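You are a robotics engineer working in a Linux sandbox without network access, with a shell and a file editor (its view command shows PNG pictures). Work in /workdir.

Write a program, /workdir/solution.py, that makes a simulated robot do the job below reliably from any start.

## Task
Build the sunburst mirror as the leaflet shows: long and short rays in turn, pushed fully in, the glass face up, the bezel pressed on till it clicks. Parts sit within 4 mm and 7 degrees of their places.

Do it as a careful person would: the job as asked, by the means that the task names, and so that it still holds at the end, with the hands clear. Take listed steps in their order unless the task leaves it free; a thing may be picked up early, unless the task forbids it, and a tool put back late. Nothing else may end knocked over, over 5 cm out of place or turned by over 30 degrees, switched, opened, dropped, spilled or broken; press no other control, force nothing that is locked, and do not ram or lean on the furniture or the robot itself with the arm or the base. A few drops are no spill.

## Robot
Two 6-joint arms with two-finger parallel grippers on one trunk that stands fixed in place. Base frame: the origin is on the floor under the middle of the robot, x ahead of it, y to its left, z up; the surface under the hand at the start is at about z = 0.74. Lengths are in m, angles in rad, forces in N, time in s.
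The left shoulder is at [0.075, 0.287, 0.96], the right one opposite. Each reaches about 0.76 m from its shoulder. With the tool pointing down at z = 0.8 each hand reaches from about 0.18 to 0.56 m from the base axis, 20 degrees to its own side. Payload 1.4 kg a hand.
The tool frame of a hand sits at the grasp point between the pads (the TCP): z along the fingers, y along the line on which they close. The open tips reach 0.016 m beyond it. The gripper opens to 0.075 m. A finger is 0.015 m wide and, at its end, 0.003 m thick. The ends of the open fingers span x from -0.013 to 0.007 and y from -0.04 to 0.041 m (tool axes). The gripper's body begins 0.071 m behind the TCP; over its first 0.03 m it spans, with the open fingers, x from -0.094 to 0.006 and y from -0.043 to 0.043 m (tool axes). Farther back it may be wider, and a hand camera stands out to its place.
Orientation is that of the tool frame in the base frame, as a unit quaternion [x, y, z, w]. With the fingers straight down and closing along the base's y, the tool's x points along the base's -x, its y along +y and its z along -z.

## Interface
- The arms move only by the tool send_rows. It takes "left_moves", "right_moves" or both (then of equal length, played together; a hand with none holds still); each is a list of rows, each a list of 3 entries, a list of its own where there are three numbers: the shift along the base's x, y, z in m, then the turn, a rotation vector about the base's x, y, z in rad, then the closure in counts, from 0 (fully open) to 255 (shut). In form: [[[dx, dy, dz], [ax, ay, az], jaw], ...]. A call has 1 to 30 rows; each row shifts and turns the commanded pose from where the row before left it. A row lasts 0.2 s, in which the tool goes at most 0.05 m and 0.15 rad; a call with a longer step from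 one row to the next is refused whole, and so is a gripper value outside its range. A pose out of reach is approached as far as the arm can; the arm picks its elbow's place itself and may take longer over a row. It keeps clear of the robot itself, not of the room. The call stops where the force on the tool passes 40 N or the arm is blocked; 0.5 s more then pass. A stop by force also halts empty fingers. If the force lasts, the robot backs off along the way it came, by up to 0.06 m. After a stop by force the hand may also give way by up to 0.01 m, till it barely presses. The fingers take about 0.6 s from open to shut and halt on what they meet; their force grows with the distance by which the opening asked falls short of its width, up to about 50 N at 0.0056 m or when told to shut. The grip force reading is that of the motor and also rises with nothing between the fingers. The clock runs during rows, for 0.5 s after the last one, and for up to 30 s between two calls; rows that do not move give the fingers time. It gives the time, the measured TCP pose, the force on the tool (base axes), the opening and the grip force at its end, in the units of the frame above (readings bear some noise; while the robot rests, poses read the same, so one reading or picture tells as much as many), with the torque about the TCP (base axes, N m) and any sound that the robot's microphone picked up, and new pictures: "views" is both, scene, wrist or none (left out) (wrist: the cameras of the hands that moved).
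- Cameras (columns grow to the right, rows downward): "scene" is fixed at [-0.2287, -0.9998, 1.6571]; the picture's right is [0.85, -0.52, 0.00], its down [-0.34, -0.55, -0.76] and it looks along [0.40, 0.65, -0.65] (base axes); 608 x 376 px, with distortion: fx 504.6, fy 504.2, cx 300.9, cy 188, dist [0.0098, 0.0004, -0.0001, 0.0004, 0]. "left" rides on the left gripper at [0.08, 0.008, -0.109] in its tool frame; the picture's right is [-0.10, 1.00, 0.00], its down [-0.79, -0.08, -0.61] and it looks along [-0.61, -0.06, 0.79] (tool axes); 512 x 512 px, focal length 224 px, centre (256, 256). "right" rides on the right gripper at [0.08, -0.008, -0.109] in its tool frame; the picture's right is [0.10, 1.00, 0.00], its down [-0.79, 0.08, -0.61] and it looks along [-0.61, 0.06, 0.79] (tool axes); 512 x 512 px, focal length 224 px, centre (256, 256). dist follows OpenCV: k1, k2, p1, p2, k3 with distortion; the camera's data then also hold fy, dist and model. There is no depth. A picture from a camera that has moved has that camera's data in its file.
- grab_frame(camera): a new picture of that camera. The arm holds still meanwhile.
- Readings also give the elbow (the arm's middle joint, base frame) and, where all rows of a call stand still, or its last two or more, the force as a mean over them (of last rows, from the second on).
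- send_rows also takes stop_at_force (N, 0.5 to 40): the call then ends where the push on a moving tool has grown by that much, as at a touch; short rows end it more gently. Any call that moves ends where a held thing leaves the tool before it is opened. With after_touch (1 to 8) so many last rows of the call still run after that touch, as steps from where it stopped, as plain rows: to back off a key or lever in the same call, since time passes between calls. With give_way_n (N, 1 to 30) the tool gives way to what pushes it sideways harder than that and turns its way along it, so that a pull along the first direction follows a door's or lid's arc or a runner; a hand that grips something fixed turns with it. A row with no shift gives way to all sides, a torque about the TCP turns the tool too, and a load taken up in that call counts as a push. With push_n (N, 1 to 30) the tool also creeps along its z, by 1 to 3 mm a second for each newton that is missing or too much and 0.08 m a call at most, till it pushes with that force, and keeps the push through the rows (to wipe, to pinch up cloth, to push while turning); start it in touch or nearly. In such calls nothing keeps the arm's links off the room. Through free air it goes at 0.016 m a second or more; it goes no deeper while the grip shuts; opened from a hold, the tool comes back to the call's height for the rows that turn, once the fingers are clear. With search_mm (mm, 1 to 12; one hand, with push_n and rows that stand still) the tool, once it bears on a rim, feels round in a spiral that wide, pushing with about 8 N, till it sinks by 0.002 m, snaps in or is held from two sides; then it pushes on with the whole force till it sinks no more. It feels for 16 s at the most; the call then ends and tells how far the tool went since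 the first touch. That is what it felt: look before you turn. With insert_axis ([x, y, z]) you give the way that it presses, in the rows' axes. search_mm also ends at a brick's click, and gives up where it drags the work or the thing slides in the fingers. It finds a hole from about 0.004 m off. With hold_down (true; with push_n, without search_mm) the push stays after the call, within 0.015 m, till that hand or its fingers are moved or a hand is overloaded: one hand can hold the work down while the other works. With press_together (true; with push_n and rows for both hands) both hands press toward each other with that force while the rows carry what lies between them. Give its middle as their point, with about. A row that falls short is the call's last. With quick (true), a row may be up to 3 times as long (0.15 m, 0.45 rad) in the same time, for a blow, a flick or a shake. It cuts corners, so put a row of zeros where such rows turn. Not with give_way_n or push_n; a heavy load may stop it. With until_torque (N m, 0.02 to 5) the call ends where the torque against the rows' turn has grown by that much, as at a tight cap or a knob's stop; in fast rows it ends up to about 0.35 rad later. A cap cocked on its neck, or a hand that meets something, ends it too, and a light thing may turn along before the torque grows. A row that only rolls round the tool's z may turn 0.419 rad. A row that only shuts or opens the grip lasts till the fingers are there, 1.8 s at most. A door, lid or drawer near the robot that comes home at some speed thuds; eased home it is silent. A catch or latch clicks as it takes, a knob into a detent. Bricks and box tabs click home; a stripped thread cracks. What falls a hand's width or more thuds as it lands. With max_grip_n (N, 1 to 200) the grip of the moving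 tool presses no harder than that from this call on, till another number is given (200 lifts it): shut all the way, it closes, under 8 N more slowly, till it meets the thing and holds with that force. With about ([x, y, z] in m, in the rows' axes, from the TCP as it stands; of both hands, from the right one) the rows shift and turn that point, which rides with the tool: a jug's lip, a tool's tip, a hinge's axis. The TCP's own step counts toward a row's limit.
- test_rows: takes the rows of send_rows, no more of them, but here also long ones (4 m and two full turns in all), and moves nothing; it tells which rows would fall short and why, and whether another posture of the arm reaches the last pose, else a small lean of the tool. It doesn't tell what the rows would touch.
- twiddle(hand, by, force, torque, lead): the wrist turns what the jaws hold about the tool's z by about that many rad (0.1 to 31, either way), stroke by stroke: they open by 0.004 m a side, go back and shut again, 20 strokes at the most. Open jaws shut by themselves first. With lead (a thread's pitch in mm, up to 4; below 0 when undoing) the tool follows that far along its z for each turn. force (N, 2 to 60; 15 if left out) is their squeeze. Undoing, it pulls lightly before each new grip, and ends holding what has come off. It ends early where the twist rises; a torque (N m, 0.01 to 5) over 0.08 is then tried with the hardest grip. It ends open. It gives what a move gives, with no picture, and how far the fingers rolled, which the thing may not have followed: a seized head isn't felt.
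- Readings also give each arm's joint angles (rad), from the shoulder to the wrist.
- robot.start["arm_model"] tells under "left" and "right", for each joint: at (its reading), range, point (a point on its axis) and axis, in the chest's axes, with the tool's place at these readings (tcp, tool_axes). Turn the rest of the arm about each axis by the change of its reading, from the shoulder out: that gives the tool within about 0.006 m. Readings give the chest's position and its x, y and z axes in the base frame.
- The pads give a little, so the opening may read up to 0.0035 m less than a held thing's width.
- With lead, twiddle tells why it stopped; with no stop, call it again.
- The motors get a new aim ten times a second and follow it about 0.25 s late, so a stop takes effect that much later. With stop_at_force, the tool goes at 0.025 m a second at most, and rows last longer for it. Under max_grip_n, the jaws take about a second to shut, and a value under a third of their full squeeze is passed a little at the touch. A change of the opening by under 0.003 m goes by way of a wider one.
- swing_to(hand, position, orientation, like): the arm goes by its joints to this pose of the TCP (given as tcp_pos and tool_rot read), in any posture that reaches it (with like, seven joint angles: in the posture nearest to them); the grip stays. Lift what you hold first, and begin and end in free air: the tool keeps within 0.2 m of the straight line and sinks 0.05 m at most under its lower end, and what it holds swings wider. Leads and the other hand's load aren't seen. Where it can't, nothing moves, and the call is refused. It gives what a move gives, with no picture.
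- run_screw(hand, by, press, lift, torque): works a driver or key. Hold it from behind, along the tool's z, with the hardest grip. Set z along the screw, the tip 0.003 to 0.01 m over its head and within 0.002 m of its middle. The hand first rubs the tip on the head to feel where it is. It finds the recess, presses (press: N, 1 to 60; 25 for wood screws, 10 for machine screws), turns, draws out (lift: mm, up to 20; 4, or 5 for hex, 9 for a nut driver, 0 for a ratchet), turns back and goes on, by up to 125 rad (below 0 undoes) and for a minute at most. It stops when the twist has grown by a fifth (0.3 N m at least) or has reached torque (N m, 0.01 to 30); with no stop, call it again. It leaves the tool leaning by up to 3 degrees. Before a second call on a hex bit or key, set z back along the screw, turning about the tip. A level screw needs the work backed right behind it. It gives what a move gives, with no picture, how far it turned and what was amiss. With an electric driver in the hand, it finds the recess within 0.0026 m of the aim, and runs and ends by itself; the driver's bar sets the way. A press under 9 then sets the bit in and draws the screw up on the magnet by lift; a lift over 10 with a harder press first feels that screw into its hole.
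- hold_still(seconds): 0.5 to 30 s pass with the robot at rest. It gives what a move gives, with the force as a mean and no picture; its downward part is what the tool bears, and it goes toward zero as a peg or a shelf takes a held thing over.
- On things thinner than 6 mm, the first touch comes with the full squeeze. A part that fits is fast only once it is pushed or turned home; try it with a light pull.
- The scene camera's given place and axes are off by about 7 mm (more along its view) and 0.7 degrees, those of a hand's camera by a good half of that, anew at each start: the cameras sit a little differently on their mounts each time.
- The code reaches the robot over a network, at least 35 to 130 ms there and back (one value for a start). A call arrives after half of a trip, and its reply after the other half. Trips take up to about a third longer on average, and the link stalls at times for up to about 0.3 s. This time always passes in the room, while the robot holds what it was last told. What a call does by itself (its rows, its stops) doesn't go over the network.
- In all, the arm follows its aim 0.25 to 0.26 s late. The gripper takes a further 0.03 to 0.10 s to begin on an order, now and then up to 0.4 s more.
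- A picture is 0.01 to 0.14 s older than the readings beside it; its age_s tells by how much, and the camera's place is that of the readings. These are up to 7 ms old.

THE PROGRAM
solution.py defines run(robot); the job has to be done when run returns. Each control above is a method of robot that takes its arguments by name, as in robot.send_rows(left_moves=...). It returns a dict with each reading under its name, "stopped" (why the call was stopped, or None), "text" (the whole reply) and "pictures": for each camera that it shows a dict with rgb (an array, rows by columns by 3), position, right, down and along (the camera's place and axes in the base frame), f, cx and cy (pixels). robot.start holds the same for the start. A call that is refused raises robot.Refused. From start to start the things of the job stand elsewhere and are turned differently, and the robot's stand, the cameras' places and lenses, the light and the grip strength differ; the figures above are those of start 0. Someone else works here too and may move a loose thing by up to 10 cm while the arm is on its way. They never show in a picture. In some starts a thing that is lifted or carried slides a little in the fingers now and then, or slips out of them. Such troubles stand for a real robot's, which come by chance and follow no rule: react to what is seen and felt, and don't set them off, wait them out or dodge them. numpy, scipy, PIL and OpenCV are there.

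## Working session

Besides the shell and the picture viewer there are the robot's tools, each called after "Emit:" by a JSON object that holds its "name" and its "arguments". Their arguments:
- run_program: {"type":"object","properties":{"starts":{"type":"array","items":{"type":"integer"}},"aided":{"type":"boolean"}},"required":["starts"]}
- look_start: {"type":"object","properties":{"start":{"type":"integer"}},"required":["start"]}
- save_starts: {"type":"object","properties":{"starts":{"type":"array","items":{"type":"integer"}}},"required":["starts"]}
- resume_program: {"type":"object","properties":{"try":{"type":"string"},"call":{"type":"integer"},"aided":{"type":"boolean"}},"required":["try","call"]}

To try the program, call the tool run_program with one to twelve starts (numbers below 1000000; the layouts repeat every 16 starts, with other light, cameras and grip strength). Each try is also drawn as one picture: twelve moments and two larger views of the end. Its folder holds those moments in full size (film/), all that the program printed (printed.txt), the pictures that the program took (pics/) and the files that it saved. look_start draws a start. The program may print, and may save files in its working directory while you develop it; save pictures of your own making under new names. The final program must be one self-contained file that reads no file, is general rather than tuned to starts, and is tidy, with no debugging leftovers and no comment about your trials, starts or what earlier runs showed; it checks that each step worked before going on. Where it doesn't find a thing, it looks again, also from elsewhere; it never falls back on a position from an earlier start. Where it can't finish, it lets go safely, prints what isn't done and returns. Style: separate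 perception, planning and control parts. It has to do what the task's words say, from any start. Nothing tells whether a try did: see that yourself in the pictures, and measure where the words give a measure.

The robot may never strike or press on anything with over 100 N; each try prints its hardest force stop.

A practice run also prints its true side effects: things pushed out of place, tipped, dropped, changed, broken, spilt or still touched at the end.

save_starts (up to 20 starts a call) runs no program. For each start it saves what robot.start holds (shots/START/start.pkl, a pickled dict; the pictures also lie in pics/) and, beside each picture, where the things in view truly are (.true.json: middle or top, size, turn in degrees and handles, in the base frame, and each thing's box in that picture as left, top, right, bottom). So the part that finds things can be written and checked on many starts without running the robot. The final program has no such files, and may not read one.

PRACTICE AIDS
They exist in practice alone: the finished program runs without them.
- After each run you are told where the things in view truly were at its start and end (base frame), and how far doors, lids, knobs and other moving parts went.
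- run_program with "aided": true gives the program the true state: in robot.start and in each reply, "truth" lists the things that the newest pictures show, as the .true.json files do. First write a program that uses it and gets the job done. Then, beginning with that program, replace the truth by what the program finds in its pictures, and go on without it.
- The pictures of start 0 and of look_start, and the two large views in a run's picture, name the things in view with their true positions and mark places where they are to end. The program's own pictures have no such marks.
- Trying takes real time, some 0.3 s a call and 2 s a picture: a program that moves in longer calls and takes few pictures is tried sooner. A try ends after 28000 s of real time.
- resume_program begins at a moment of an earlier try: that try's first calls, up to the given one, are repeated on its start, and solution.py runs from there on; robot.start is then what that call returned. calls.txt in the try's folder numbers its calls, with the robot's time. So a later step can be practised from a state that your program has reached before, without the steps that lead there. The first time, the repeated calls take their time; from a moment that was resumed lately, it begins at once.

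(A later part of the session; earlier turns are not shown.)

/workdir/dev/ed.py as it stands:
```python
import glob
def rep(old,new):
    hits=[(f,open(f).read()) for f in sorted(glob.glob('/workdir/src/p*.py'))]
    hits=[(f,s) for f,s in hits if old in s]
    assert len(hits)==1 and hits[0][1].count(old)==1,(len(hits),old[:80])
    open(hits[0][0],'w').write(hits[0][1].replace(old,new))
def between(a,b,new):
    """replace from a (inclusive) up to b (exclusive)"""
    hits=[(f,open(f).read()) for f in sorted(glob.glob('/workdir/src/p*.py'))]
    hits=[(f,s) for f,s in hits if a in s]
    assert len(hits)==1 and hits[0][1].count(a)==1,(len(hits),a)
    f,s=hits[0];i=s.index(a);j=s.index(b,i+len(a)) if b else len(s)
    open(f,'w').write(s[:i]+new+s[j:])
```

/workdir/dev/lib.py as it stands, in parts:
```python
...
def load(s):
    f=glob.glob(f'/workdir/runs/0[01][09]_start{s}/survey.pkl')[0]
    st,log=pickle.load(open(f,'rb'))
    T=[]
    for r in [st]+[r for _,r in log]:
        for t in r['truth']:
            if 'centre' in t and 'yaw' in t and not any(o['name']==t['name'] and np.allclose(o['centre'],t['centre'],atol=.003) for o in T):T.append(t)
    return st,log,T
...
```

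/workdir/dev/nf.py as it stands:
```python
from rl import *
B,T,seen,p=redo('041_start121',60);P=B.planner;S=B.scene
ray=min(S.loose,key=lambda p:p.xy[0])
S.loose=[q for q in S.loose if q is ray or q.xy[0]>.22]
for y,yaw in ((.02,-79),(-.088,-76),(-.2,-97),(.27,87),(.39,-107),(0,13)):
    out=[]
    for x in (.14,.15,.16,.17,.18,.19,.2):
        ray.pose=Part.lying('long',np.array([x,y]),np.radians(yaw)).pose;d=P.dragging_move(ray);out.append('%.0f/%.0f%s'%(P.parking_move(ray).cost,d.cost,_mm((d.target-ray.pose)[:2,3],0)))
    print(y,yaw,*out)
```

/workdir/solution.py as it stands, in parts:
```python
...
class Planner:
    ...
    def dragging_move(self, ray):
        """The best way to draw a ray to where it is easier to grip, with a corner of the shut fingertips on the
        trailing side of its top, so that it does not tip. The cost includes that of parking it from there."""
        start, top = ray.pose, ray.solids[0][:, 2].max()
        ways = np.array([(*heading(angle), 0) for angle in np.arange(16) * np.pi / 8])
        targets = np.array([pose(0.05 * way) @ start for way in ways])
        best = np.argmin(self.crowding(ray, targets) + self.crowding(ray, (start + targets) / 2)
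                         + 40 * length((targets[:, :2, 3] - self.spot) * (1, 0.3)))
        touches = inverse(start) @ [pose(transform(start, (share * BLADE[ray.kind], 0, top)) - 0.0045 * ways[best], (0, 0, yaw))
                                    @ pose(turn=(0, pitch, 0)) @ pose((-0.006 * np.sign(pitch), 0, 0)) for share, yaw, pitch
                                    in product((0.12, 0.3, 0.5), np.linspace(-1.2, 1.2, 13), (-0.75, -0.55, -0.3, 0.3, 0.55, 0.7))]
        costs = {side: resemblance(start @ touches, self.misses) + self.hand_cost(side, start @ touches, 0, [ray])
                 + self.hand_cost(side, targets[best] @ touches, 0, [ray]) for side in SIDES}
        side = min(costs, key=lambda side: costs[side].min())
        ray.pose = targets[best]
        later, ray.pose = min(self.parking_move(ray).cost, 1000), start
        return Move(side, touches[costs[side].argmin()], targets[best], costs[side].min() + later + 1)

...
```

```bash
cd /workdir/dev; python3 - <<'E'
from ed import *
rep('(-0.75, -0.55, -0.3, 0.3, 0.55, 0.7))]','(-0.75, -0.55, -0.3, 0.3, 0.45, 0.57))]')
E
python3 nf.py; timeout 500 python3 pl0.py | tail -20 | cut -c1-200; cd ..; cat src/p*.py > solution.py; python3 -c "import solution"; awk 'length>130' solution.py | wc -l
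```

```text
0.02 -79 inf/inf[50 0] inf/inf[50 0] inf/9[50 0] 10/6[50 0] 6/4[50 0] 5/7[50 0] 4/22[50 0]
-0.088 -76 inf/inf[46 19] inf/inf[46 19] inf/9[46 19] 10/7[35 35] 7/4[35 35] 5/4[35 35] 4/3[46 19]
-0.2 -97 inf/inf[50 0] inf/inf[50 0] inf/inf[50 0] inf/7[46 -19] 6/4[46 -19] 4/3[46 -19] 4/2[35 -35]
0.27 87 inf/inf[50 0] inf/inf[50 0] inf/10[50 0] inf/8[46 -19] 8/6[46 -19] 5/2[46 -19] 4/2[50 0]
0.39 -107 inf/inf[46 -19] inf/inf[46 -19] 21/10[46 -19] 15/9[46 -19] 8/6[46 -19] 8/3[46 -19] 5/2[46 -19]
0 13 inf/inf[50 0] 5/8[50 0] 4/5[50 0] 4/3[35 -35] 3/3[35 -35] 2/3[19 -46] 2/3[19 -46]
0 [0.37 0.  ] front 0.215 6s Ll1.0 Rs0.6 Rl0.6 Ls1.2 Rs1.0 | Lh1.0 Rl0.4 Rl3.0(r-10,p-24) Ll5.8(r20,p0) Ll0.4 Ll0.4 Ll1.1(r0,p-35) Ls0.1 Rs0.1 Rs0.1 Rs0.1 Rs0.1 Rs0.1 Lm0.0[0. 0.] Rb0.1[-0.02  0.06]
1 [0.36 0.  ] front 0.170 4s Ls1.7(r0,p-35) Ll1.5 Rs0.4 Rs0.5 | Lh0.0 Ll0.2 Ll0.2 Ll0.4 Ll0.2 Ll1.1 Ll0.6 Ls0.2 Rs0.4 Rs0.2 Rs0.1 Rs0.4 Rs0.6 Lm0.1[0. 0.] Rb0.1[-0.06  0.02]
2 [0.37 0.  ] front 0.220 4s Rs1.0 Ll0.6 Rs0.8 | Lh1.0 Rl2.3 Ll0.4 Ll0.1 Ll0.1 Ll0.5 Ll1.1(r0,p-35) Ls1.0 Ls0.8(r0,p-35) Rs0.4 Rs0.4 Rs0.1 Rs0.7 Lm0.0[0. 0.] Rb0.1[-0.06  0.02]
3 [0.36 0.  ] front 0.170 5s Ls0.5 Ls1.6(r0,p-35) Ll1.0 Ll0.8 Lm1.6 | Lh0.0 Ll0.6(r0,p-24) Ll0.2 Ll0.9 Ll0.4 Ll0.2 Ll0.5 Ls0.4 Rs0.2 Rs0.1 Rs0.1 Rs0.1 Rs2.4(r0,p-35) Lm0.0[0. 0.] Rb0.0[0. 0.]
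4 [0.37 0.  ] front 0.215 7s Rs1.2 Ls0.9 Ll1.1 | Lh0.0 Ll0.2 Ll0.2 Ll0.2 Ll0.4 Ll4.0(r-20,p0) Ll0.2 Ls0.1 Ls4.8(r20,p0) Rs0.3 Rs0.1 Rs1.3(r0,p-24) Rs1.5 Lm0.0[ 0.01 -0.01] Rb0.0[0. 0.]
5 [0.37 0.  ] front 0.225 4s Rl0.7 Rs0.4 Ll0.5 Rs1.3 Ls0.9 | Lh1.5 Rl0.1 Ll0.1 Ll0.1 Ll0.3 Ll0.2 Ll0.4 Ls0.1 Rs0.1 Rs0.4 Rs0.5 Rs0.9(r0,p-24) Rs4.4(r0,p-35) Lm1.0[-0.02  0.  ] Rb0.0[0.01 0.01]
6 [0.36 0.  ] front 0.175 7s Rb0.1 Rs0.3 Ll2.5 Ll0.8 Rs1.1 Rs1.3 Rs1.6 | Lh0.0 Ll0.7 Ll0.2 Ll0.4 Ll0.8 Ll0.1 Ll0.4 Ls1.3(r-10,p-24) Rs0.1 Rs0.1 Rs0.3 Rs0.1 Rs2.9(r-10,p-24) Lm0.0[0. 0.] Rb0.0[0. 0.]
7 [0.36 0.  ] front 0.165 5s Rs0.4 Ll0.7 Rs1.1 Ll0.9 Rl1.5 | Rh0.4 Rl0.3 Ll0.6(r0,p-24) Ll0.4 Ll0.2 Ll0.1 Ll0.4 Ls0.7 Rs0.1 Rs0.1 Rs0.1 Rs0.5 Rs0.8 Lm0.9[-0.01  0.01] Rb0.0[-0.01  0.01]
8 [0.37 0.  ] front 0.225 4s Ll2.7 Ll0.8 Rs0.3 Rs1.9 | Lh0.0 Ll0.1 Ll0.1 Ll0.9(r0,p-24) Ll0.1 Ll0.4 Ll0.5 Ls0.4 Rs0.7 Rs0.1 Rs0.4 Rs0.1 Rs0.6(r0,p-24) Lm0.0[0. 0.] Rb0.0[-0.02  0.04]
9 [0.32 0.  ] front 0.120 6s Rs0.6(r0,p-24) Ll0.7(r0,p24) Rl4.2(r-10,p24) Ll1.6 | Rh0.2 Rl0.1 Ll0.2 Ll1.2(r0,p-35) Ll0.4 PARKLl4.5(r10,p24) Ll0.5 Ll0.6(r0,p-24) Rs0.8(r0,p24) Rs0.2 Rs0.3 Rs0.2 Rs0.6(r
10 [0.41 0.  ] front 0.275 5s Ll0.2 Ls3.3 Rs0.2 Rs1.1(r0,p-24) Rs1.2 | Lh0.0 Ll0.1 Ll0.4 Ll0.5 Ll1.5(r0,p-24) Ll0.9 Ll1.1(r0,p-35) Ls0.1 Rs0.1 Rs0.1 Rs0.1 Rs0.5 Rs1.3 Lm0.0[0. 0.] Rb0.0[0. 0.]
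11 [0.36 0.  ] front 0.185 6s Ll0.2 Rs0.7 Ll0.9 Ll0.8 | Lh0.0 Ll0.3 Ll0.1 Ll0.1 Ll0.4 Ll1.5(r0,p24) Ll0.1 Rs0.4 Rs0.4 Rs0.3 Rs0.1 Rs2.1(r-10,p-24) Rs4.1(r-10,p24) Lm0.0[0. 0.] Rb0.0[0. 0.]
12 [0.41 0.  ] front 0.275 6s Rs1.9(r0,p-35) Rs1.0 Ls0.8 Ls1.0 | Lh1.7(r0,p-24) Ll0.6(r0,p-24) Ll0.1 Ll0.2 Ll1.0(r0,p-24) Ll1.3(r0,p-35) Ll2.2 Ls0.4 Ls0.1 Rs0.4 Rs0.2 Rs0.1 Rs3.9(r-10,p-35) Lm9.6(r0,p
13 [0.41 0.  ] front 0.280 4s Ll0.7 Rs0.5 Rs0.4 Ll0.6 Rs1.3 | Lh1.7(r0,p-24) Ll0.1 Ll0.6 Ll0.4 Ll1.4(r0,p-35) Ll0.6 Ll0.6(r0,p-24) Rs0.4 Rs0.1 Rs0.4 Rs0.4 Rs0.8 Rs0.8 Lm0.0[0. 0.] Rb0.5[-0.01  0.02]
14 [0.36 0.  ] front 0.165 5s Ll1.1(r0,p-24) Ll1.1 Rb1.3 Ll1.5 | Rh1.7 Ll0.2 Ll0.3 Ll0.9(r0,p-24) Ll0.4 Ll0.6 Ll0.5 Rs0.1 Rs0.4 Rs0.1 Rs0.1 Rs1.1(r0,p24) Rs2.3(r0,p24) Lm0.0[0. 0.] Rb0.0[0. 0.]
15 [0.4 0. ] front 0.265 7s Rs1.4(r0,p-24) Rs0.5 Rs0.9 Ls0.8 | PARKLl5.8(r20,p0) Lh0.2 Ll0.1 Ll0.1 Ll0.1 Ll0.4 PARKLl9.9(r20,p-12) Ll0.1 Ll0.5 Ls0.2 Rs0.4 Rs0.4 Rs0.1 Rs0.1 Rs2.0 Lm0.4[-0.01  0.01] Rb
3
```

Emit:
{"name": "run_program", "arguments": {"starts": [125,126,127,128,129,130,131,132,133,134,137,140]}}

```text
start 125: the program ran to its end; ended at 1504 s after 721 calls; force stops 0; side effects: none; picture: runs/047_start125/film.png
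truly, at the start (base frame, m): mirror hub middle [0.518, 0.034, 0.752], turned -177.0 degrees; long gold ray middle [0.577, 0.438, 0.746], turned 34.0 degrees; short teal ray middle [0.433, -0.154, 0.746], turned -90.0 degrees; long gold ray middle [0.477, 0.443, 0.746], turned 87.0 degrees; short teal ray middle [0.336, -0.145, 0.746], turned -97.0 degrees; long gold ray middle [0.576, 0.25, 0.746], turned 134.0 degrees; short teal ray middle [0.357, -0.278, 0.746], turned -174.0 degrees; long gold ray middle [0.347, 0.356, 0.746], turned -160.0 degrees; short teal ray middle [0.56, -0.171, 0.746], turned -118.0 degrees; long gold ray middle [0.503, 0.16, 0.746], turned 158.0 degrees; short teal ray middle [0.429, -0.424, 0.746], turned 158.0 degrees; long gold ray middle [0.352, 0.053, 0.746], turned -37.0 degrees; short teal ray middle [0.399, -0.034, 0.746], turned -133.0 degrees; round mirror middle [0.491, 0.326, 0.747], turned -90.0 degrees; gold bezel middle [0.6, -0.445, 0.752], turned -161.0 degrees; stopper pack middle [0.385, 0.51, 0.75], turned -95.0 degrees
truly, at the end (base frame, m): mirror hub middle [0.405, 0.008, 0.752], turned 137.0 degrees; long gold ray middle [0.474, -0.055, 0.75], turned -43.0 degrees; short teal ray middle [0.328, 0.026, 0.75], turned 167.0 degrees; long gold ray middle [0.385, -0.084, 0.75], turned -102.0 degrees; short teal ray middle [0.351, -0.05, 0.75], turned -132.0 degrees; long gold ray middle [0.317, -0.02, 0.75], turned -162.0 degrees; short teal ray middle [0.381, 0.084, 0.75], turned 108.0 degrees; long gold ray middle [0.337, 0.072, 0.75], turned 137.0 degrees; short teal ray middle [0.458, 0.067, 0.75], turned 49.0 degrees; long gold ray middle [0.425, 0.099, 0.75], turned 78.0 degrees; short teal ray middle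 [0.428, -0.068, 0.75], turned -74.0 degrees; long gold ray middle [0.494, 0.035, 0.75], turned 17.0 degrees; short teal ray middle [0.483, -0.009, 0.75], turned -11.0 degrees; round mirror middle [0.405, 0.008, 0.769], turned -179.0 degrees; gold bezel middle [0.405, 0.008, 0.775], turned -122.0 degrees; stopper pack middle [0.385, 0.51, 0.75], turned -95.0 degrees
truly, parts that move: brown mailer right inner wall turns from 90 (shut) to 0 (open) degrees: -0 at the start, -0 to -0 on the way, -0 at the end
The sunburst mirror is built.

start 126: the program ran to its end; ended at 1521 s after 711 calls; force stops 0; side effects: none; picture: runs/047_start126/film.png
truly, at the start (base frame, m): mirror hub middle [0.479, -0.146, 0.752], turned 179.0 degrees; long gold ray middle [0.306, 0.248, 0.746], turned -119.0 degrees; short teal ray middle [0.309, -0.348, 0.746], turned -10.0 degrees; long gold ray middle [0.234, 0.325, 0.746], turned -107.0 degrees; short teal ray middle [0.46, -0.28, 0.746], turned 135.0 degrees; long gold ray middle [0.398, 0.479, 0.746], turned -15.0 degrees; short teal ray middle [0.343, -0.196, 0.746], turned 27.0 degrees; long gold ray middle [0.332, 0.029, 0.746], turned 157.0 degrees; short teal ray middle [0.577, -0.31, 0.746], turned 64.0 degrees; long gold ray middle [0.45, 0.025, 0.746], turned -43.0 degrees; short teal ray middle [0.448, -0.417, 0.746], turned 29.0 degrees; long gold ray middle [0.465, 0.129, 0.746], turned 145.0 degrees; short teal ray middle [0.245, -0.436, 0.746], turned -21.0 degrees; round mirror middle [0.371, 0.371, 0.747], turned 127.0 degrees; gold bezel middle [0.337, -0.07, 0.752], turned -99.0 degrees; stopper pack middle [0.285, 0.51, 0.75], turned -95.0 degrees
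truly, at the end (base frame, m): mirror hub middle [0.369, 0.002, 0.752], turned -163.0 degrees; short teal ray middle [0.345, 0.077, 0.75], turned 108.0 degrees; long gold ray middle [0.437, -0.061, 0.75], turned -43.0 degrees; short teal ray middle [0.292, 0.02, 0.75], turned 166.0 degrees; long gold ray middle [0.458, 0.031, 0.75], turned 18.0 degrees; short teal ray middle [0.314, -0.056, 0.75], turned -134.0 degrees; long gold ray middle [0.28, -0.025, 0.75], turned -163.0 degrees; short teal ray middle [0.446, -0.015, 0.75], turned -12.0 degrees; long gold ray middle [0.348, -0.089, 0.75], turned -104.0 degrees; short teal ray middle [0.422, 0.061, 0.75], turned 48.0 degrees; long gold ray middle [0.389, 0.094, 0.75], turned 77.0 degrees; short teal ray middle [0.392, -0.073, 0.75], turned -74.0 degrees; round mirror middle [0.368, 0.001, 0.769], turned 71.0 degrees; gold bezel middle [0.369, 0.002, 0.775], turned -132.0 degrees; stopper pack middle [0.285, 0.51, 0.75], turned -95.0 degrees; oak table top middle [0.35, -0.65, 0.796], turned -90.0 degrees
truly, parts that move: brown mailer right inner wall turns from 90 (shut) to 0 (open) degrees: -0 at the start, -0 to -0 on the way, -0 at the end
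The sunburst mirror is built.

start 127: the program ran to its end; ended at 1812 s after 893 calls; force stops 0; side effects: none; picture: runs/047_start127/film.png
truly, at the start (base frame, m): mirror hub middle [0.503, 0.073, 0.752], turned -73.0 degrees; long gold ray middle [0.395, 0.387, 0.746], turned -123.0 degrees; short teal ray middle [0.366, -0.26, 0.746], turned -178.0 degrees; long gold ray middle [0.347, 0.276, 0.746], turned 31.0 degrees; short teal ray middle [0.419, -0.177, 0.746], turned 138.0 degrees; long gold ray middle [0.457, 0.528, 0.746], turned -166.0 degrees; short teal ray middle [0.557, -0.073, 0.746], turned 43.0 degrees; long gold ray middle [0.633, 0.229, 0.746], turned -96.0 degrees; short teal ray middle [0.335, -0.107, 0.746], turned 85.0 degrees; long gold ray middle [0.436, 0.19, 0.746], turned -2.0 degrees; short teal ray middle [0.338, 0.096, 0.746], turned 153.0 degrees; long gold ray middle [0.626, 0.108, 0.746], turned -113.0 degrees; short teal ray middle [0.482, -0.362, 0.746], turned 173.0 degrees; round mirror middle [0.543, 0.422, 0.747], turned 81.0 degrees; gold bezel middle [0.52, -0.211, 0.752], turned -84.0 degrees; stopper pack middle [0.385, 0.61, 0.75], turned -95.0 degrees
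truly, at the end (base frame, m): mirror hub middle [0.416, 0.0, 0.752], turned 135.0 degrees; long gold ray middle [0.351, 0.066, 0.75], turned 135.0 degrees; short teal ray middle [0.34, 0.021, 0.75], turned 165.0 degrees; long gold ray middle [0.327, -0.024, 0.75], turned -166.0 degrees; short teal ray middle [0.36, -0.057, 0.75], turned -135.0 degrees; long gold ray middle [0.482, -0.066, 0.75], turned -46.0 degrees; short teal ray middle [0.472, 0.056, 0.75], turned 45.0 degrees; long gold ray middle [0.44, 0.09, 0.75], turned 76.0 degrees; short teal ray middle [0.396, 0.077, 0.75], turned 106.0 degrees; long gold ray middle [0.392, -0.089, 0.75], turned -106.0 degrees; short teal ray middle [0.495, -0.021, 0.75], turned -15.0 degrees; long gold ray middle [0.506, 0.024, 0.75], turned 15.0 degrees; short teal ray middle [0.437, -0.076, 0.75], turned -75.0 degrees; round mirror middle [0.417, -0.001, 0.769], turned -38.0 degrees; gold bezel middle [0.416, 0.0, 0.775], turned -113.0 degrees; oak table top middle [0.45, -0.55, 0.796], turned -90.0 degrees
The sunburst mirror is built.

start 128: the program ran to its end; ended at 1470 s after 706 calls; force stops 0; side effects: none; picture: runs/047_start128/film.png
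truly, at the start (base frame, m): mirror hub middle [0.374, 0.16, 0.752], turned -14.0 degrees; long gold ray middle [0.571, 0.092, 0.746], turned -98.0 degrees; short teal ray middle [0.444, 0.03, 0.746], turned 65.0 degrees; long gold ray middle [0.544, -0.121, 0.746], turned -114.0 degrees; short teal ray middle [0.46, -0.28, 0.746], turned -21.0 degrees; long gold ray middle [0.358, -0.133, 0.746], turned -138.0 degrees; short teal ray middle [0.471, -0.086, 0.746], turned 113.0 degrees; long gold ray middle [0.347, 0.318, 0.746], turned -159.0 degrees; short teal ray middle [0.334, -0.025, 0.746], turned 10.0 degrees; long gold ray middle [0.515, 0.107, 0.746], turned 71.0 degrees; short teal ray middle [0.299, -0.299, 0.746], turned 12.0 degrees; long gold ray middle [0.517, 0.325, 0.746], turned 172.0 degrees; short teal ray middle [0.461, -0.394, 0.746], turned -38.0 degrees; round mirror middle [0.427, 0.41, 0.747], turned -8.0 degrees; gold bezel middle [0.331, -0.506, 0.752], turned -23.0 degrees; stopper pack middle [0.335, 0.51, 0.75], turned -95.0 degrees
truly, at the end (base frame, m): mirror hub middle [0.379, 0.003, 0.752], turned -45.0 degrees; long gold ray middle [0.403, 0.093, 0.75], turned 77.0 degrees; short teal ray middle [0.455, -0.018, 0.75], turned -16.0 degrees; long gold ray middle [0.445, -0.063, 0.75], turned -45.0 degrees; short teal ray middle [0.359, 0.08, 0.75], turned 105.0 degrees; long gold ray middle [0.356, -0.088, 0.75], turned -104.0 degrees; short teal ray middle [0.323, -0.053, 0.75], turned -135.0 degrees; long gold ray middle [0.314, 0.069, 0.75], turned 134.0 degrees; short teal ray middle [0.303, 0.024, 0.75], turned 165.0 degrees; long gold ray middle [0.289, -0.022, 0.75], turned -164.0 degrees; short teal ray middle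 [0.436, 0.059, 0.75], turned 45.0 degrees; long gold ray middle [0.47, 0.026, 0.75], turned 14.0 degrees; short teal ray middle [0.4, -0.073, 0.75], turned -74.0 degrees; round mirror middle [0.379, 0.002, 0.769], turned -65.0 degrees; gold bezel middle [0.379, 0.003, 0.775], turned 15.0 degrees; stopper pack middle [0.335, 0.51, 0.75], turned -95.0 degrees
truly, parts that move: brown mailer right inner wall turns from 90 (shut) to 0 (open) degrees: -0 at the start, -0 to -0 on the way, -0 at the end
The sunburst mirror is built.

start 129: the program ran to its end; ended at 1342 s after 648 calls; force stops 0; side effects: none; picture: runs/047_start129/film.png
truly, at the start (base frame, m): mirror hub middle [0.365, 0.022, 0.752], turned 61.0 degrees; long gold ray middle [0.363, 0.47, 0.746], turned 130.0 degrees; short teal ray middle [0.436, -0.127, 0.746], turned 54.0 degrees; long gold ray middle [0.32, 0.217, 0.746], turned -87.0 degrees; short teal ray middle [0.379, -0.203, 0.746], turned -154.0 degrees; long gold ray middle [0.266, 0.256, 0.746], turned 87.0 degrees; short teal ray middle [0.326, -0.11, 0.746], turned 5.0 degrees; long gold ray middle [0.427, 0.575, 0.746], turned -153.0 degrees; short teal ray middle [0.286, -0.306, 0.746], turned 125.0 degrees; long gold ray middle [0.242, 0.101, 0.746], turned 97.0 degrees; short teal ray middle [0.25, -0.209, 0.746], turned -59.0 degrees; long gold ray middle [0.258, 0.453, 0.746], turned 68.0 degrees; short teal ray middle [0.506, 0.059, 0.746], turned -28.0 degrees; round mirror middle [0.465, 0.226, 0.747], turned -114.0 degrees; gold bezel middle [0.569, -0.325, 0.752], turned 33.0 degrees; leaflet middle [0.632, 0.099, 0.887], turned -91.0 degrees
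truly, at the end (base frame, m): mirror hub middle [0.363, 0.005, 0.752], turned -104.0 degrees; short teal ray middle [0.342, 0.081, 0.75], turned 105.0 degrees; long gold ray middle [0.34, -0.086, 0.75], turned -104.0 degrees; short teal ray middle [0.308, -0.052, 0.75], turned -133.0 degrees; long gold ray middle [0.273, -0.021, 0.75], turned -163.0 degrees; short teal ray middle [0.286, 0.025, 0.75], turned 167.0 degrees; long gold ray middle [0.43, -0.06, 0.75], turned -44.0 degrees; short teal ray middle [0.384, -0.07, 0.75], turned -74.0 degrees; long gold ray middle [0.296, 0.071, 0.75], turned 135.0 degrees; short teal ray middle [0.419, 0.062, 0.75], turned 45.0 degrees; long gold ray middle [0.453, 0.03, 0.75], turned 16.0 degrees; short teal ray middle [0.44, -0.015, 0.75], turned -16.0 degrees; round mirror middle [0.363, 0.005, 0.769], turned -55.0 degrees; gold bezel middle [0.363, 0.005, 0.775], turned 143.0 degrees; oak table top middle [0.35, -0.55, 0.796], turned -90.0 degrees; stopper pack middle [0.285, 0.61, 0.75], turned -95.0 degrees
The sunburst mirror is built.

start 130: the program ran to its end; ended at 1438 s after 674 calls; force stops 0; side effects: none; picture: runs/047_start130/film.png
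truly, at the start (base frame, m): mirror hub middle [0.44, 0.08, 0.752], turned -90.0 degrees; long gold ray middle [0.37, 0.499, 0.746], turned -107.0 degrees; short teal ray middle [0.309, -0.199, 0.746], turned -107.0 degrees; long gold ray middle [0.291, 0.082, 0.746], turned -93.0 degrees; short teal ray middle [0.486, -0.064, 0.746], turned -39.0 degrees; long gold ray middle [0.423, 0.196, 0.746], turned 175.0 degrees; short teal ray middle [0.337, -0.108, 0.746], turned -80.0 degrees; long gold ray middle [0.489, 0.422, 0.746], turned -114.0 degrees; short teal ray middle [0.551, -0.171, 0.746], turned 146.0 degrees; long gold ray middle [0.5, 0.311, 0.746], turned 5.0 degrees; short teal ray middle [0.534, 0.116, 0.746], turned -92.0 degrees; long gold ray middle [0.557, -0.076, 0.746], turned -76.0 degrees; short teal ray middle [0.442, -0.206, 0.746], turned -129.0 degrees; round mirror middle [0.354, 0.303, 0.747], turned 21.0 degrees; gold bezel middle [0.606, -0.332, 0.752], turned -33.0 degrees; oak table top middle [0.4, -0.55, 0.796], turned -90.0 degrees
truly, at the end (base frame, m): mirror hub middle [0.371, 0.0, 0.752], turned 166.0 degrees; long gold ray middle [0.345, 0.091, 0.75], turned 107.0 degrees; short teal ray middle [0.429, -0.055, 0.75], turned -42.0 degrees; long gold ray middle [0.396, -0.089, 0.75], turned -75.0 degrees; short teal ray middle [0.295, -0.022, 0.75], turned -164.0 degrees; long gold ray middle [0.462, -0.022, 0.75], turned -13.0 degrees; short teal ray middle [0.448, 0.022, 0.75], turned 16.0 degrees; long gold ray middle [0.281, 0.024, 0.75], turned 166.0 degrees; short teal ray middle [0.314, 0.055, 0.75], turned 137.0 degrees; long gold ray middle [0.304, -0.068, 0.75], turned -135.0 degrees; short teal ray middle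 [0.39, 0.077, 0.75], turned 76.0 degrees; long gold ray middle [0.437, 0.068, 0.75], turned 46.0 degrees; short teal ray middle [0.352, -0.077, 0.75], turned -104.0 degrees; round mirror middle [0.371, 0.0, 0.769], turned -39.0 degrees; gold bezel middle [0.371, 0.0, 0.775], turned -56.0 degrees; oak table top middle [0.4, -0.55, 0.796], turned -90.0 degrees
The sunburst mirror is built.

start 131: the program ran to its end; ended at 1471 s after 710 calls; force stops 0; side effects: none; picture: runs/047_start131/film.png
truly, at the start (base frame, m): mirror hub middle [0.312, -0.063, 0.752], turned -25.0 degrees; long gold ray middle [0.266, 0.198, 0.746], turned -25.0 degrees; short teal ray middle [0.248, -0.241, 0.746], turned 68.0 degrees; long gold ray middle [0.404, 0.114, 0.746], turned -5.0 degrees; short teal ray middle [0.373, -0.344, 0.746], turned -7.0 degrees; long gold ray middle [0.42, 0.27, 0.746], turned 85.0 degrees; short teal ray middle [0.49, -0.111, 0.746], turned -26.0 degrees; long gold ray middle [0.491, 0.178, 0.746], turned -8.0 degrees; short teal ray middle [0.587, -0.268, 0.746], turned 56.0 degrees; long gold ray middle [0.371, 0.461, 0.746], turned 107.0 degrees; short teal ray middle [0.474, -0.367, 0.746], turned -38.0 degrees; long gold ray middle [0.285, 0.107, 0.746], turned -156.0 degrees; short teal ray middle [0.37, 0.166, 0.746], turned -176.0 degrees; round mirror middle [0.449, 0.041, 0.747], turned -71.0 degrees; gold bezel middle [0.429, -0.242, 0.752], turned -83.0 degrees; leaflet middle [0.623, 0.039, 0.887], turned -91.0 degrees
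truly, at the end (base frame, m): mirror hub middle [0.369, 0.004, 0.752], turned 17.0 degrees; long gold ray middle [0.281, -0.023, 0.75], turned -163.0 degrees; short teal ray middle [0.292, 0.022, 0.75], turned 167.0 degrees; long gold ray middle [0.437, -0.059, 0.75], turned -43.0 degrees; short teal ray middle [0.345, 0.08, 0.75], turned 109.0 degrees; long gold ray middle [0.301, 0.068, 0.75], turned 137.0 degrees; short teal ray middle [0.315, -0.054, 0.75], turned -133.0 degrees; long gold ray middle [0.389, 0.095, 0.75], turned 78.0 degrees; short teal ray middle [0.393, -0.071, 0.75], turned -73.0 degrees; long gold ray middle [0.458, 0.032, 0.75], turned 17.0 degrees; short teal ray middle [0.423, 0.063, 0.75], turned 49.0 degrees; long gold ray middle [0.348, -0.086, 0.75], turned -104.0 degrees; short teal ray middle [0.446, -0.013, 0.75], turned -13.0 degrees; round mirror middle [0.37, 0.004, 0.769], turned -102.0 degrees; gold bezel middle [0.369, 0.004, 0.775], turned -52.0 degrees; stopper pack middle [0.285, 0.56, 0.75], turned -95.0 degrees
The sunburst mirror is built.

start 132: the program ran to its end; ended at 1428 s after 686 calls; force stops 0; side effects: none; picture: runs/047_start132/film.png
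truly, at the start (base frame, m): mirror hub middle [0.475, 0.134, 0.752], turned -1.0 degrees; long gold ray middle [0.378, 0.235, 0.746], turned 93.0 degrees; short teal ray middle [0.459, -0.001, 0.746], turned -27.0 degrees; long gold ray middle [0.469, 0.469, 0.746], turned -37.0 degrees; short teal ray middle [0.585, -0.223, 0.746], turned 90.0 degrees; long gold ray middle [0.317, 0.301, 0.746], turned -84.0 degrees; short teal ray middle [0.532, -0.154, 0.746], turned 129.0 degrees; long gold ray middle [0.337, 0.051, 0.746], turned -26.0 degrees; short teal ray middle [0.562, -0.01, 0.746], turned 69.0 degrees; long gold ray middle [0.518, 0.316, 0.746], turned 100.0 degrees; short teal ray middle [0.309, -0.045, 0.746], turned -79.0 degrees; long gold ray middle [0.572, 0.293, 0.746], turned 105.0 degrees; short teal ray middle [0.322, -0.39, 0.746], turned -20.0 degrees; round mirror middle [0.348, 0.459, 0.747], turned 129.0 degrees; gold bezel middle [0.393, -0.266, 0.752], turned 102.0 degrees; stopper pack middle [0.335, 0.56, 0.75], turned -95.0 degrees
truly, at the end (base frame, m): mirror hub middle [0.375, 0.002, 0.752], turned -105.0 degrees; long gold ray middle [0.44, -0.065, 0.75], turned -46.0 degrees; short teal ray middle [0.299, 0.023, 0.75], turned 165.0 degrees; long gold ray middle [0.466, 0.025, 0.75], turned 13.0 degrees; short teal ray middle [0.395, -0.074, 0.75], turned -76.0 degrees; long gold ray middle [0.285, -0.023, 0.75], turned -164.0 degrees; short teal ray middle [0.318, -0.054, 0.75], turned -137.0 degrees; long gold ray middle [0.35, -0.088, 0.75], turned -105.0 degrees; short teal ray middle [0.452, -0.019, 0.75], turned -16.0 degrees; long gold ray middle [0.31, 0.069, 0.75], turned 134.0 degrees; short teal ray middle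 [0.432, 0.058, 0.75], turned 43.0 degrees; long gold ray middle [0.401, 0.092, 0.75], turned 73.0 degrees; short teal ray middle [0.355, 0.079, 0.75], turned 103.0 degrees; round mirror middle [0.375, 0.001, 0.769], turned 131.0 degrees; gold bezel middle [0.375, 0.002, 0.775], turned 127.0 degrees; stopper pack middle [0.335, 0.56, 0.75], turned -95.0 degrees
truly, parts that move: brown mailer right inner wall turns from 90 (shut) to 0 (open) degrees: -0 at the start, -0 to -0 on the way, -0 at the end
The sunburst mirror is built.

start 133: the program ran to its end; ended at 1622 s after 780 calls; force stops 0; side effects: none; picture: runs/047_start133/film.png
truly, at the start (base frame, m): mirror hub middle [0.53, 0.081, 0.752], turned -1.0 degrees; long gold ray middle [0.31, 0.406, 0.746], turned -86.0 degrees; short teal ray middle [0.435, -0.029, 0.746], turned -171.0 degrees; long gold ray middle [0.295, 0.305, 0.746], turned 10.0 degrees; short teal ray middle [0.381, 0.041, 0.746], turned -119.0 degrees; long gold ray middle [0.48, 0.212, 0.746], turned -51.0 degrees; short teal ray middle [0.59, -0.305, 0.746], turned -179.0 degrees; long gold ray middle [0.41, 0.374, 0.746], turned -78.0 degrees; short teal ray middle [0.413, -0.115, 0.746], turned -9.0 degrees; long gold ray middle [0.52, -0.138, 0.746], turned -64.0 degrees; short teal ray middle [0.458, -0.351, 0.746], turned 112.0 degrees; long gold ray middle [0.301, 0.082, 0.746], turned -52.0 degrees; short teal ray middle [0.682, -0.286, 0.746], turned 165.0 degrees; round mirror middle [0.519, 0.345, 0.747], turned -86.0 degrees; gold bezel middle [0.353, -0.362, 0.752], turned -153.0 degrees; stopper pack middle [0.335, 0.56, 0.75], turned -95.0 degrees
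truly, at the end (base frame, m): mirror hub middle [0.373, 0.0, 0.752], turned 14.0 degrees; long gold ray middle [0.283, -0.022, 0.75], turned -166.0 degrees; short teal ray middle [0.297, 0.022, 0.75], turned 164.0 degrees; long gold ray middle [0.437, -0.067, 0.75], turned -46.0 degrees; short teal ray middle [0.431, 0.056, 0.75], turned 44.0 degrees; long gold ray middle [0.465, 0.022, 0.75], turned 13.0 degrees; short teal ray middle [0.391, -0.077, 0.75], turned -77.0 degrees; long gold ray middle [0.347, -0.089, 0.75], turned -107.0 degrees; short teal ray middle [0.353, 0.076, 0.75], turned 105.0 degrees; long gold ray middle [0.308, 0.068, 0.75], turned 134.0 degrees; short teal ray middle [0.315, -0.055, 0.75], turned -137.0 degrees; long gold ray middle [0.399, 0.089, 0.75], turned 74.0 degrees; short teal ray middle [0.449, -0.022, 0.75], turned -16.0 degrees; round mirror middle [0.373, -0.001, 0.769], turned -149.0 degrees; gold bezel middle [0.373, 0.0, 0.775], turned -105.0 degrees; stopper pack middle [0.335, 0.56, 0.75], turned -95.0 degrees
truly, parts that move: brown mailer right inner wall turns from 90 (shut) to 0 (open) degrees: -0 at the start, -0 to -0 on the way, -0 at the end
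The sunburst mirror is built.

start 134: the program ran to its end; ended at 1658 s after 805 calls; force stops 0; side effects: none; picture: runs/047_start134/film.png
truly, at the start (base frame, m): mirror hub middle [0.317, 0.079, 0.752], turned -179.0 degrees; long gold ray middle [0.33, 0.374, 0.746], turned 47.0 degrees; short teal ray middle [0.232, -0.157, 0.746], turned -97.0 degrees; long gold ray middle [0.446, 0.141, 0.746], turned 87.0 degrees; short teal ray middle [0.409, 0.028, 0.746], turned 86.0 degrees; long gold ray middle [0.266, 0.218, 0.746], turned 9.0 degrees; short teal ray middle [0.255, -0.06, 0.746], turned 13.0 degrees; long gold ray middle [0.436, 0.283, 0.746], turned -122.0 degrees; short teal ray middle [0.453, -0.061, 0.746], turned 50.0 degrees; long gold ray middle [0.396, 0.499, 0.746], turned 130.0 degrees; short teal ray middle [0.312, -0.13, 0.746], turned -27.0 degrees; long gold ray middle [0.508, 0.044, 0.746], turned 66.0 degrees; short teal ray middle [0.594, -0.209, 0.746], turned 76.0 degrees; round mirror middle [0.45, 0.382, 0.747], turned 165.0 degrees; gold bezel middle [0.436, -0.213, 0.752], turned -106.0 degrees; leaflet middle [0.629, 0.08, 0.887], turned -90.0 degrees
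truly, at the end (base frame, m): mirror hub middle [0.363, 0.006, 0.752], turned 14.0 degrees; long gold ray middle [0.454, 0.029, 0.75], turned 13.0 degrees; short teal ray middle [0.441, -0.015, 0.75], turned -16.0 degrees; long gold ray middle [0.388, 0.098, 0.75], turned 76.0 degrees; short teal ray middle [0.421, 0.062, 0.75], turned 44.0 degrees; long gold ray middle [0.338, -0.085, 0.75], turned -106.0 degrees; short teal ray middle [0.343, 0.084, 0.75], turned 105.0 degrees; long gold ray middle [0.299, 0.073, 0.75], turned 134.0 degrees; short teal ray middle [0.288, 0.028, 0.75], turned 164.0 degrees; long gold ray middle [0.428, -0.06, 0.75], turned -47.0 degrees; short teal ray middle [0.307, -0.049, 0.75], turned -135.0 degrees; long gold ray middle [0.274, -0.016, 0.75], turned -166.0 degrees; short teal ray middle [0.383, -0.07, 0.75], turned -75.0 degrees; round mirror middle [0.363, 0.006, 0.769], turned 106.0 degrees; gold bezel middle [0.363, 0.006, 0.775], turned -107.0 degrees; oak table top middle [0.35, -0.55, 0.796], turned -90.0 degrees
The sunburst mirror is built.

start 137: the program ran to its end; ended at 431 s after 201 calls; force stops 0; side effects: mailer leaflet was pushed out of place; picture: runs/047_start137/film.png
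truly, at the start (base frame, m): mirror hub middle [0.397, -0.019, 0.752], turned 14.0 degrees; long gold ray middle [0.276, 0.002, 0.746], turned 98.0 degrees; short teal ray middle [0.376, -0.425, 0.746], turned -76.0 degrees; long gold ray middle [0.193, -0.026, 0.746], turned -76.0 degrees; short teal ray middle [0.24, -0.15, 0.746], turned 143.0 degrees; long gold ray middle [0.199, 0.335, 0.746], turned 27.0 degrees; short teal ray middle [0.28, -0.28, 0.746], turned -79.0 degrees; long gold ray middle [0.432, 0.451, 0.746], turned 33.0 degrees; short teal ray middle [0.397, -0.191, 0.746], turned -27.0 degrees; long gold ray middle [0.26, 0.145, 0.746], turned -5.0 degrees; short teal ray middle [0.546, -0.328, 0.746], turned 144.0 degrees; long gold ray middle [0.422, 0.204, 0.746], turned 124.0 degrees; short teal ray middle [0.333, -0.244, 0.746], turned -82.0 degrees; round mirror middle [0.333, 0.261, 0.747], turned -172.0 degrees; gold bezel middle [0.281, -0.436, 0.752], turned -118.0 degrees; leaflet middle [0.559, -0.005, 0.887], turned -92.0 degrees
truly, at the end (base frame, m): mirror hub middle [0.168, 0.212, 0.752], turned 69.0 degrees; long gold ray middle [0.423, -0.303, 0.746], turned 122.0 degrees; short teal ray middle [0.376, -0.425, 0.746], turned -76.0 degrees; long gold ray middle [0.339, -0.342, 0.746], turned 15.0 degrees; short teal ray middle [0.24, -0.15, 0.746], turned 143.0 degrees; long gold ray middle [0.199, 0.335, 0.746], turned 27.0 degrees; short teal ray middle [0.28, -0.28, 0.746], turned -79.0 degrees; long gold ray middle [0.432, 0.451, 0.746], turned 33.0 degrees; short teal ray middle [0.42, -0.205, 0.746], turned 18.0 degrees; long gold ray middle [0.326, 0.333, 0.746], turned 2.0 degrees; short teal ray middle [0.546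, -0.328, 0.746], turned 144.0 degrees; long gold ray middle [0.393, 0.253, 0.746], turned 108.0 degrees; short teal ray middle [0.333, -0.244, 0.746], turned -82.0 degrees; round mirror middle [0.333, 0.261, 0.747], turned -172.0 degrees; gold bezel middle [0.281, -0.436, 0.752], turned -118.0 degrees; stopper pack middle [0.235, 0.51, 0.75], turned -95.0 degrees
truly, parts that move: brown mailer right inner wall turns from 90 (shut) to 0 (open) degrees: -0 at the start, -0 to -0 on the way, -0 at the end
Stopped: no arm can grip the hub.
Not done: fitting 12 of the rays; checking that the rays are fully in; laying the mirror in; pressing the bezel on.

start 140: the program ran to its end; ended at 1376 s after 677 calls; force stops 0; side effects: none; picture: runs/047_start140/film.png
truly, at the start (base frame, m): mirror hub middle [0.548, 0.107, 0.752], turned 152.0 degrees; long gold ray middle [0.435, 0.271, 0.746], turned 38.0 degrees; short teal ray middle [0.407, 0.071, 0.746], turned 64.0 degrees; long gold ray middle [0.561, 0.234, 0.746], turned 20.0 degrees; short teal ray middle [0.404, -0.299, 0.746], turned 88.0 degrees; long gold ray middle [0.436, 0.411, 0.746], turned -71.0 degrees; short teal ray middle [0.343, 0.091, 0.746], turned 86.0 degrees; long gold ray middle [0.492, 0.564, 0.746], turned 79.0 degrees; short teal ray middle [0.655, -0.201, 0.746], turned 85.0 degrees; long gold ray middle [0.571, 0.362, 0.746], turned 143.0 degrees; short teal ray middle [0.48, -0.099, 0.746], turned -82.0 degrees; long gold ray middle [0.393, 0.554, 0.746], turned 48.0 degrees; short teal ray middle [0.576, -0.029, 0.746], turned -171.0 degrees; round mirror middle [0.565, 0.528, 0.747], turned -150.0 degrees; gold bezel middle [0.506, -0.235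, 0.752], turned 0.0 degrees; oak table top middle [0.45, -0.5, 0.796], turned -90.0 degrees
truly, at the end (base frame, m): mirror hub middle [0.406, 0.005, 0.752], turned -104.0 degrees; long gold ray middle [0.34, 0.07, 0.75], turned 136.0 degrees; short teal ray middle [0.385, 0.081, 0.75], turned 105.0 degrees; long gold ray middle [0.317, -0.021, 0.75], turned -163.0 degrees; short teal ray middle [0.329, 0.025, 0.75], turned 165.0 degrees; long gold ray middle [0.383, -0.085, 0.75], turned -104.0 degrees; short teal ray middle [0.462, 0.062, 0.75], turned 45.0 degrees; long gold ray middle [0.429, 0.096, 0.75], turned 75.0 degrees; short teal ray middle [0.428, -0.071, 0.75], turned -74.0 degrees; long gold ray middle [0.473, -0.06, 0.75], turned -45.0 degrees; short teal ray middle [0.35, -0.052, 0.75], turned -134.0 degrees; long gold ray middle [0.495, 0.031, 0.75], turned 16.0 degrees; short teal ray middle [0.483, -0.014, 0.75], turned -13.0 degrees; round mirror middle [0.406, 0.005, 0.769], turned 177.0 degrees; gold bezel middle [0.406, 0.005, 0.775], turned 30.0 degrees; oak table top middle [0.45, -0.5, 0.796], turned -90.0 degrees
The sunburst mirror is built.
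```

View /workdir/runs/047_start137/film.png

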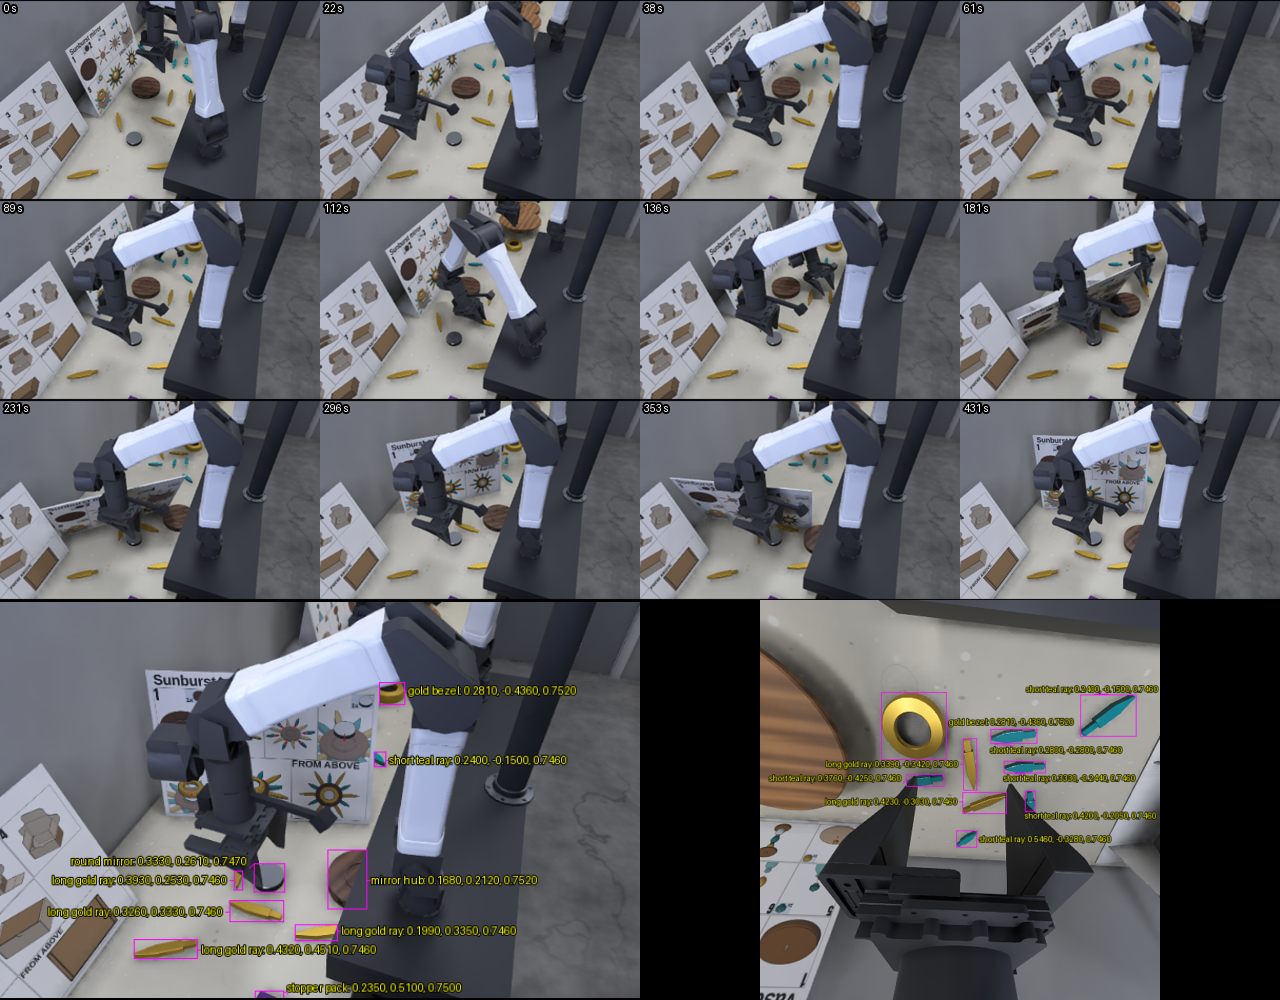

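```bash
cd /workdir; cp -r src dev/src_047; ls runs/047_start137 runs/047_start137/pics | tr '\n' ' ' | sed 's/[0-9]*_[a-z]*.json//g'; echo; sed -n 95,150p runs/047_start137/calls.txt | cut -c1-150; cat dev/mont.py
```

```text
runs/047_start137: calls.txt film film.png pics printed.txt solution.py  runs/047_start137/pics:  000_left.png  000_right.png  000_scene.png  005_left.png  008_left.png  011_left.png  013_left.png  016_left.png  019_left.png  023_right.png  025_right.png  028_right.png  030_right.png  033_right.png  036_right.png  040_left.png  042_left.png  046_right.png  054_right.png  064_left.png  071_left.png  080_right.png  089_right.png  096_right.png  098_right.png  102_right.png  109_right.png  116_right.png  119_right.png  121_right.png  123_right.png  126_right.png  128_right.png  130_right.png  132_right.png  135_right.png  138_left.png  140_left.png  143_left.png  145_left.png  147_left.png  149_left.png  152_left.png  154_left.png  156_left.png  158_left.png  161_left.png  163_left.png  165_left.png  169_right.png  171_right.png  173_right.png  175_right.png  178_right.png  180_right.png  182_right.png  184_right.png  187_right.png  189_right.png  191_right.png  193_right.png  195_right.png  197_right.png  200_right.png  203_left.png  205_left.png  208_left.png  210_left.png  212_left.png  214_left.png  216_left.png  219_left.png  221_left.png  227_left.png  234_left.png  236_left.png  238_left.png  240_left.png 
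95 210.2 s send_rows
96 213.0 s send_rows
97 213.8 s send_rows
98 216.3 s send_rows
99 217.1 s send_rows
100 219.7 s send_rows
101 220.4 s send_rows
102 223.2 s send_rows
103 223.9 s send_rows
104 230.6 s send_rows
105 231.3 s send_rows
106 234.8 s send_rows
107 237.8 s send_rows
108 238.6 s send_rows
109 241.1 s send_rows
110 241.8 s send_rows
111 244.6 s send_rows
112 245.3 s send_rows
113 247.9 s send_rows
114 248.7 s send_rows
115 251.4 s send_rows
116 252.1 s send_rows
117 254.9 s send_rows
118 255.6 s send_rows
119 262.3 s send_rows
120 263.1 s send_rows
121 267.1 s send_rows
122 267.8 s send_rows
123 270.2 s send_rows
124 271.0 s send_rows
125 274.4 s send_rows
126 275.2 s send_rows
127 279.5 s send_rows
128 280.3 s send_rows
129 285.0 s send_rows
130 285.7 s send_rows
131 290.8 s send_rows
132 291.5 s send_rows
133 293.3 s send_rows
134 296.1 s send_rows
135 296.8 s send_rows
136 299.2 s send_rows
137 300.0 s send_rows
138 304.6 s send_rows
139 305.4 s send_rows
140 310.2 s send_rows
141 310.9 s send_rows
142 315.6 s send_rows
143 316.4 s send_rows
144 321.4 s send_rows
145 322.2 s send_rows
146 327.1 s send_rows
147 327.9 s send_rows
148 329.8 s send_rows
149 330.6 s send_rows
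150 335.6 s send_rows
import sys,cv2,numpy as np
out,cols,scale=sys.argv[1],int(sys.argv[2]),float(sys.argv[3])
ims=[]
for f in sys.argv[4:]:
    crop=None
    if ':' in f: f,c=f.split(':'); crop=list(map(int,c.split(',')))
    im=cv2.imread(f)
    if crop: im=im[crop[1]:crop[3],crop[0]:crop[2]]
    im=cv2.resize(im,None,fx=scale,fy=scale,interpolation=cv2.INTER_CUBIC if scale>1 else cv2.INTER_AREA)
    cv2.putText(im,f.split('/')[-1][:-4],(3,14),0,.5,(0,0,255),1)
    ims.append(im)
H=max(i.shape[0] for i in ims);W=max(i.shape[1] for i in ims)
ims=[cv2.copyMakeBorder(i,0,H-i.shape[0],0,W-i.shape[1],0) for i in ims]
while len(ims)%cols: ims.append(np.zeros_like(ims[0]))
cv2.imwrite(out,np.vstack([np.hstack(ims[i:i+cols]) for i in range(0,len(ims),cols)]))
```

```bash
cd /workdir; ls runs/047_start137/film; P=runs/047_start137/pics; python3 dev/mont.py dev/m.jpg 3 0.8 $P/025_right.png $P/080_right.png $P/089_right.png $P/096_right.png $P/098_right.png $P/102_right.png; sed -n 60,90p runs/047_start137/calls.txt | awk '{printf "%s:%s ",$1,$2}'; for n in 080 089 096 098 102 109; do python3 -c "
import json;d=json.load(open('$P/${n}_right.json'));print('$n',{k:d[k] for k in d if k in('position','along','right')})"; done
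```

```text
00_0s.png
01_22s.png
02_38s.png
03_61s.png
04_89s.png
05_112s.png
06_136s.png
07_181s.png
08_231s.png
09_296s.png
10_353s.png
11_431s.png
60:134.2 61:135.8 62:137.9 63:139.1 64:142.8 65:146.4 66:147.1 67:149.0 68:151.6 69:152.5 70:155.2 71:159.1 72:159.9 73:161.9 74:162.6 75:170.0 76:171.6 77:172.3 78:174.4 79:176.6 80:177.7 81:180.8 82:184.4 83:185.2 84:187.1 85:189.4 86:190.6 87:192.8 88:198.4 89:199.2 90:201.0 080 {'position': [0.213, -0.0142, 0.9365], 'right': [0.4793, 0.8565, -0.1918], 'along': [0.0884, -0.2645, -0.9603]}
089 {'position': [0.3354, -0.3306, 0.9519], 'right': [-0.3445, 0.93, -0.1282], 'along': [0.1867, -0.0659, -0.9802]}
096 {'position': [0.3038, -0.1185, 0.9064], 'right': [-0.9691, -0.2435, 0.0386], 'along': [-0.2005, 0.6875, -0.698]}
098 {'position': [0.3073, -0.1286, 0.9615], 'right': [-0.9685, -0.2462, 0.0366], 'along': [-0.2027, 0.695, -0.6899]}
102 {'position': [0.2152, 0.0063, 0.9416], 'right': [0.7888, 0.6145, -0.0104], 'along': [0.1413, -0.1978, -0.97]}
109 {'position': [0.4161, -0.3003, 0.9463], 'right': [0.7892, 0.6141, 0.0015], 'along': [0.1287, -0.163, -0.9782]}
```

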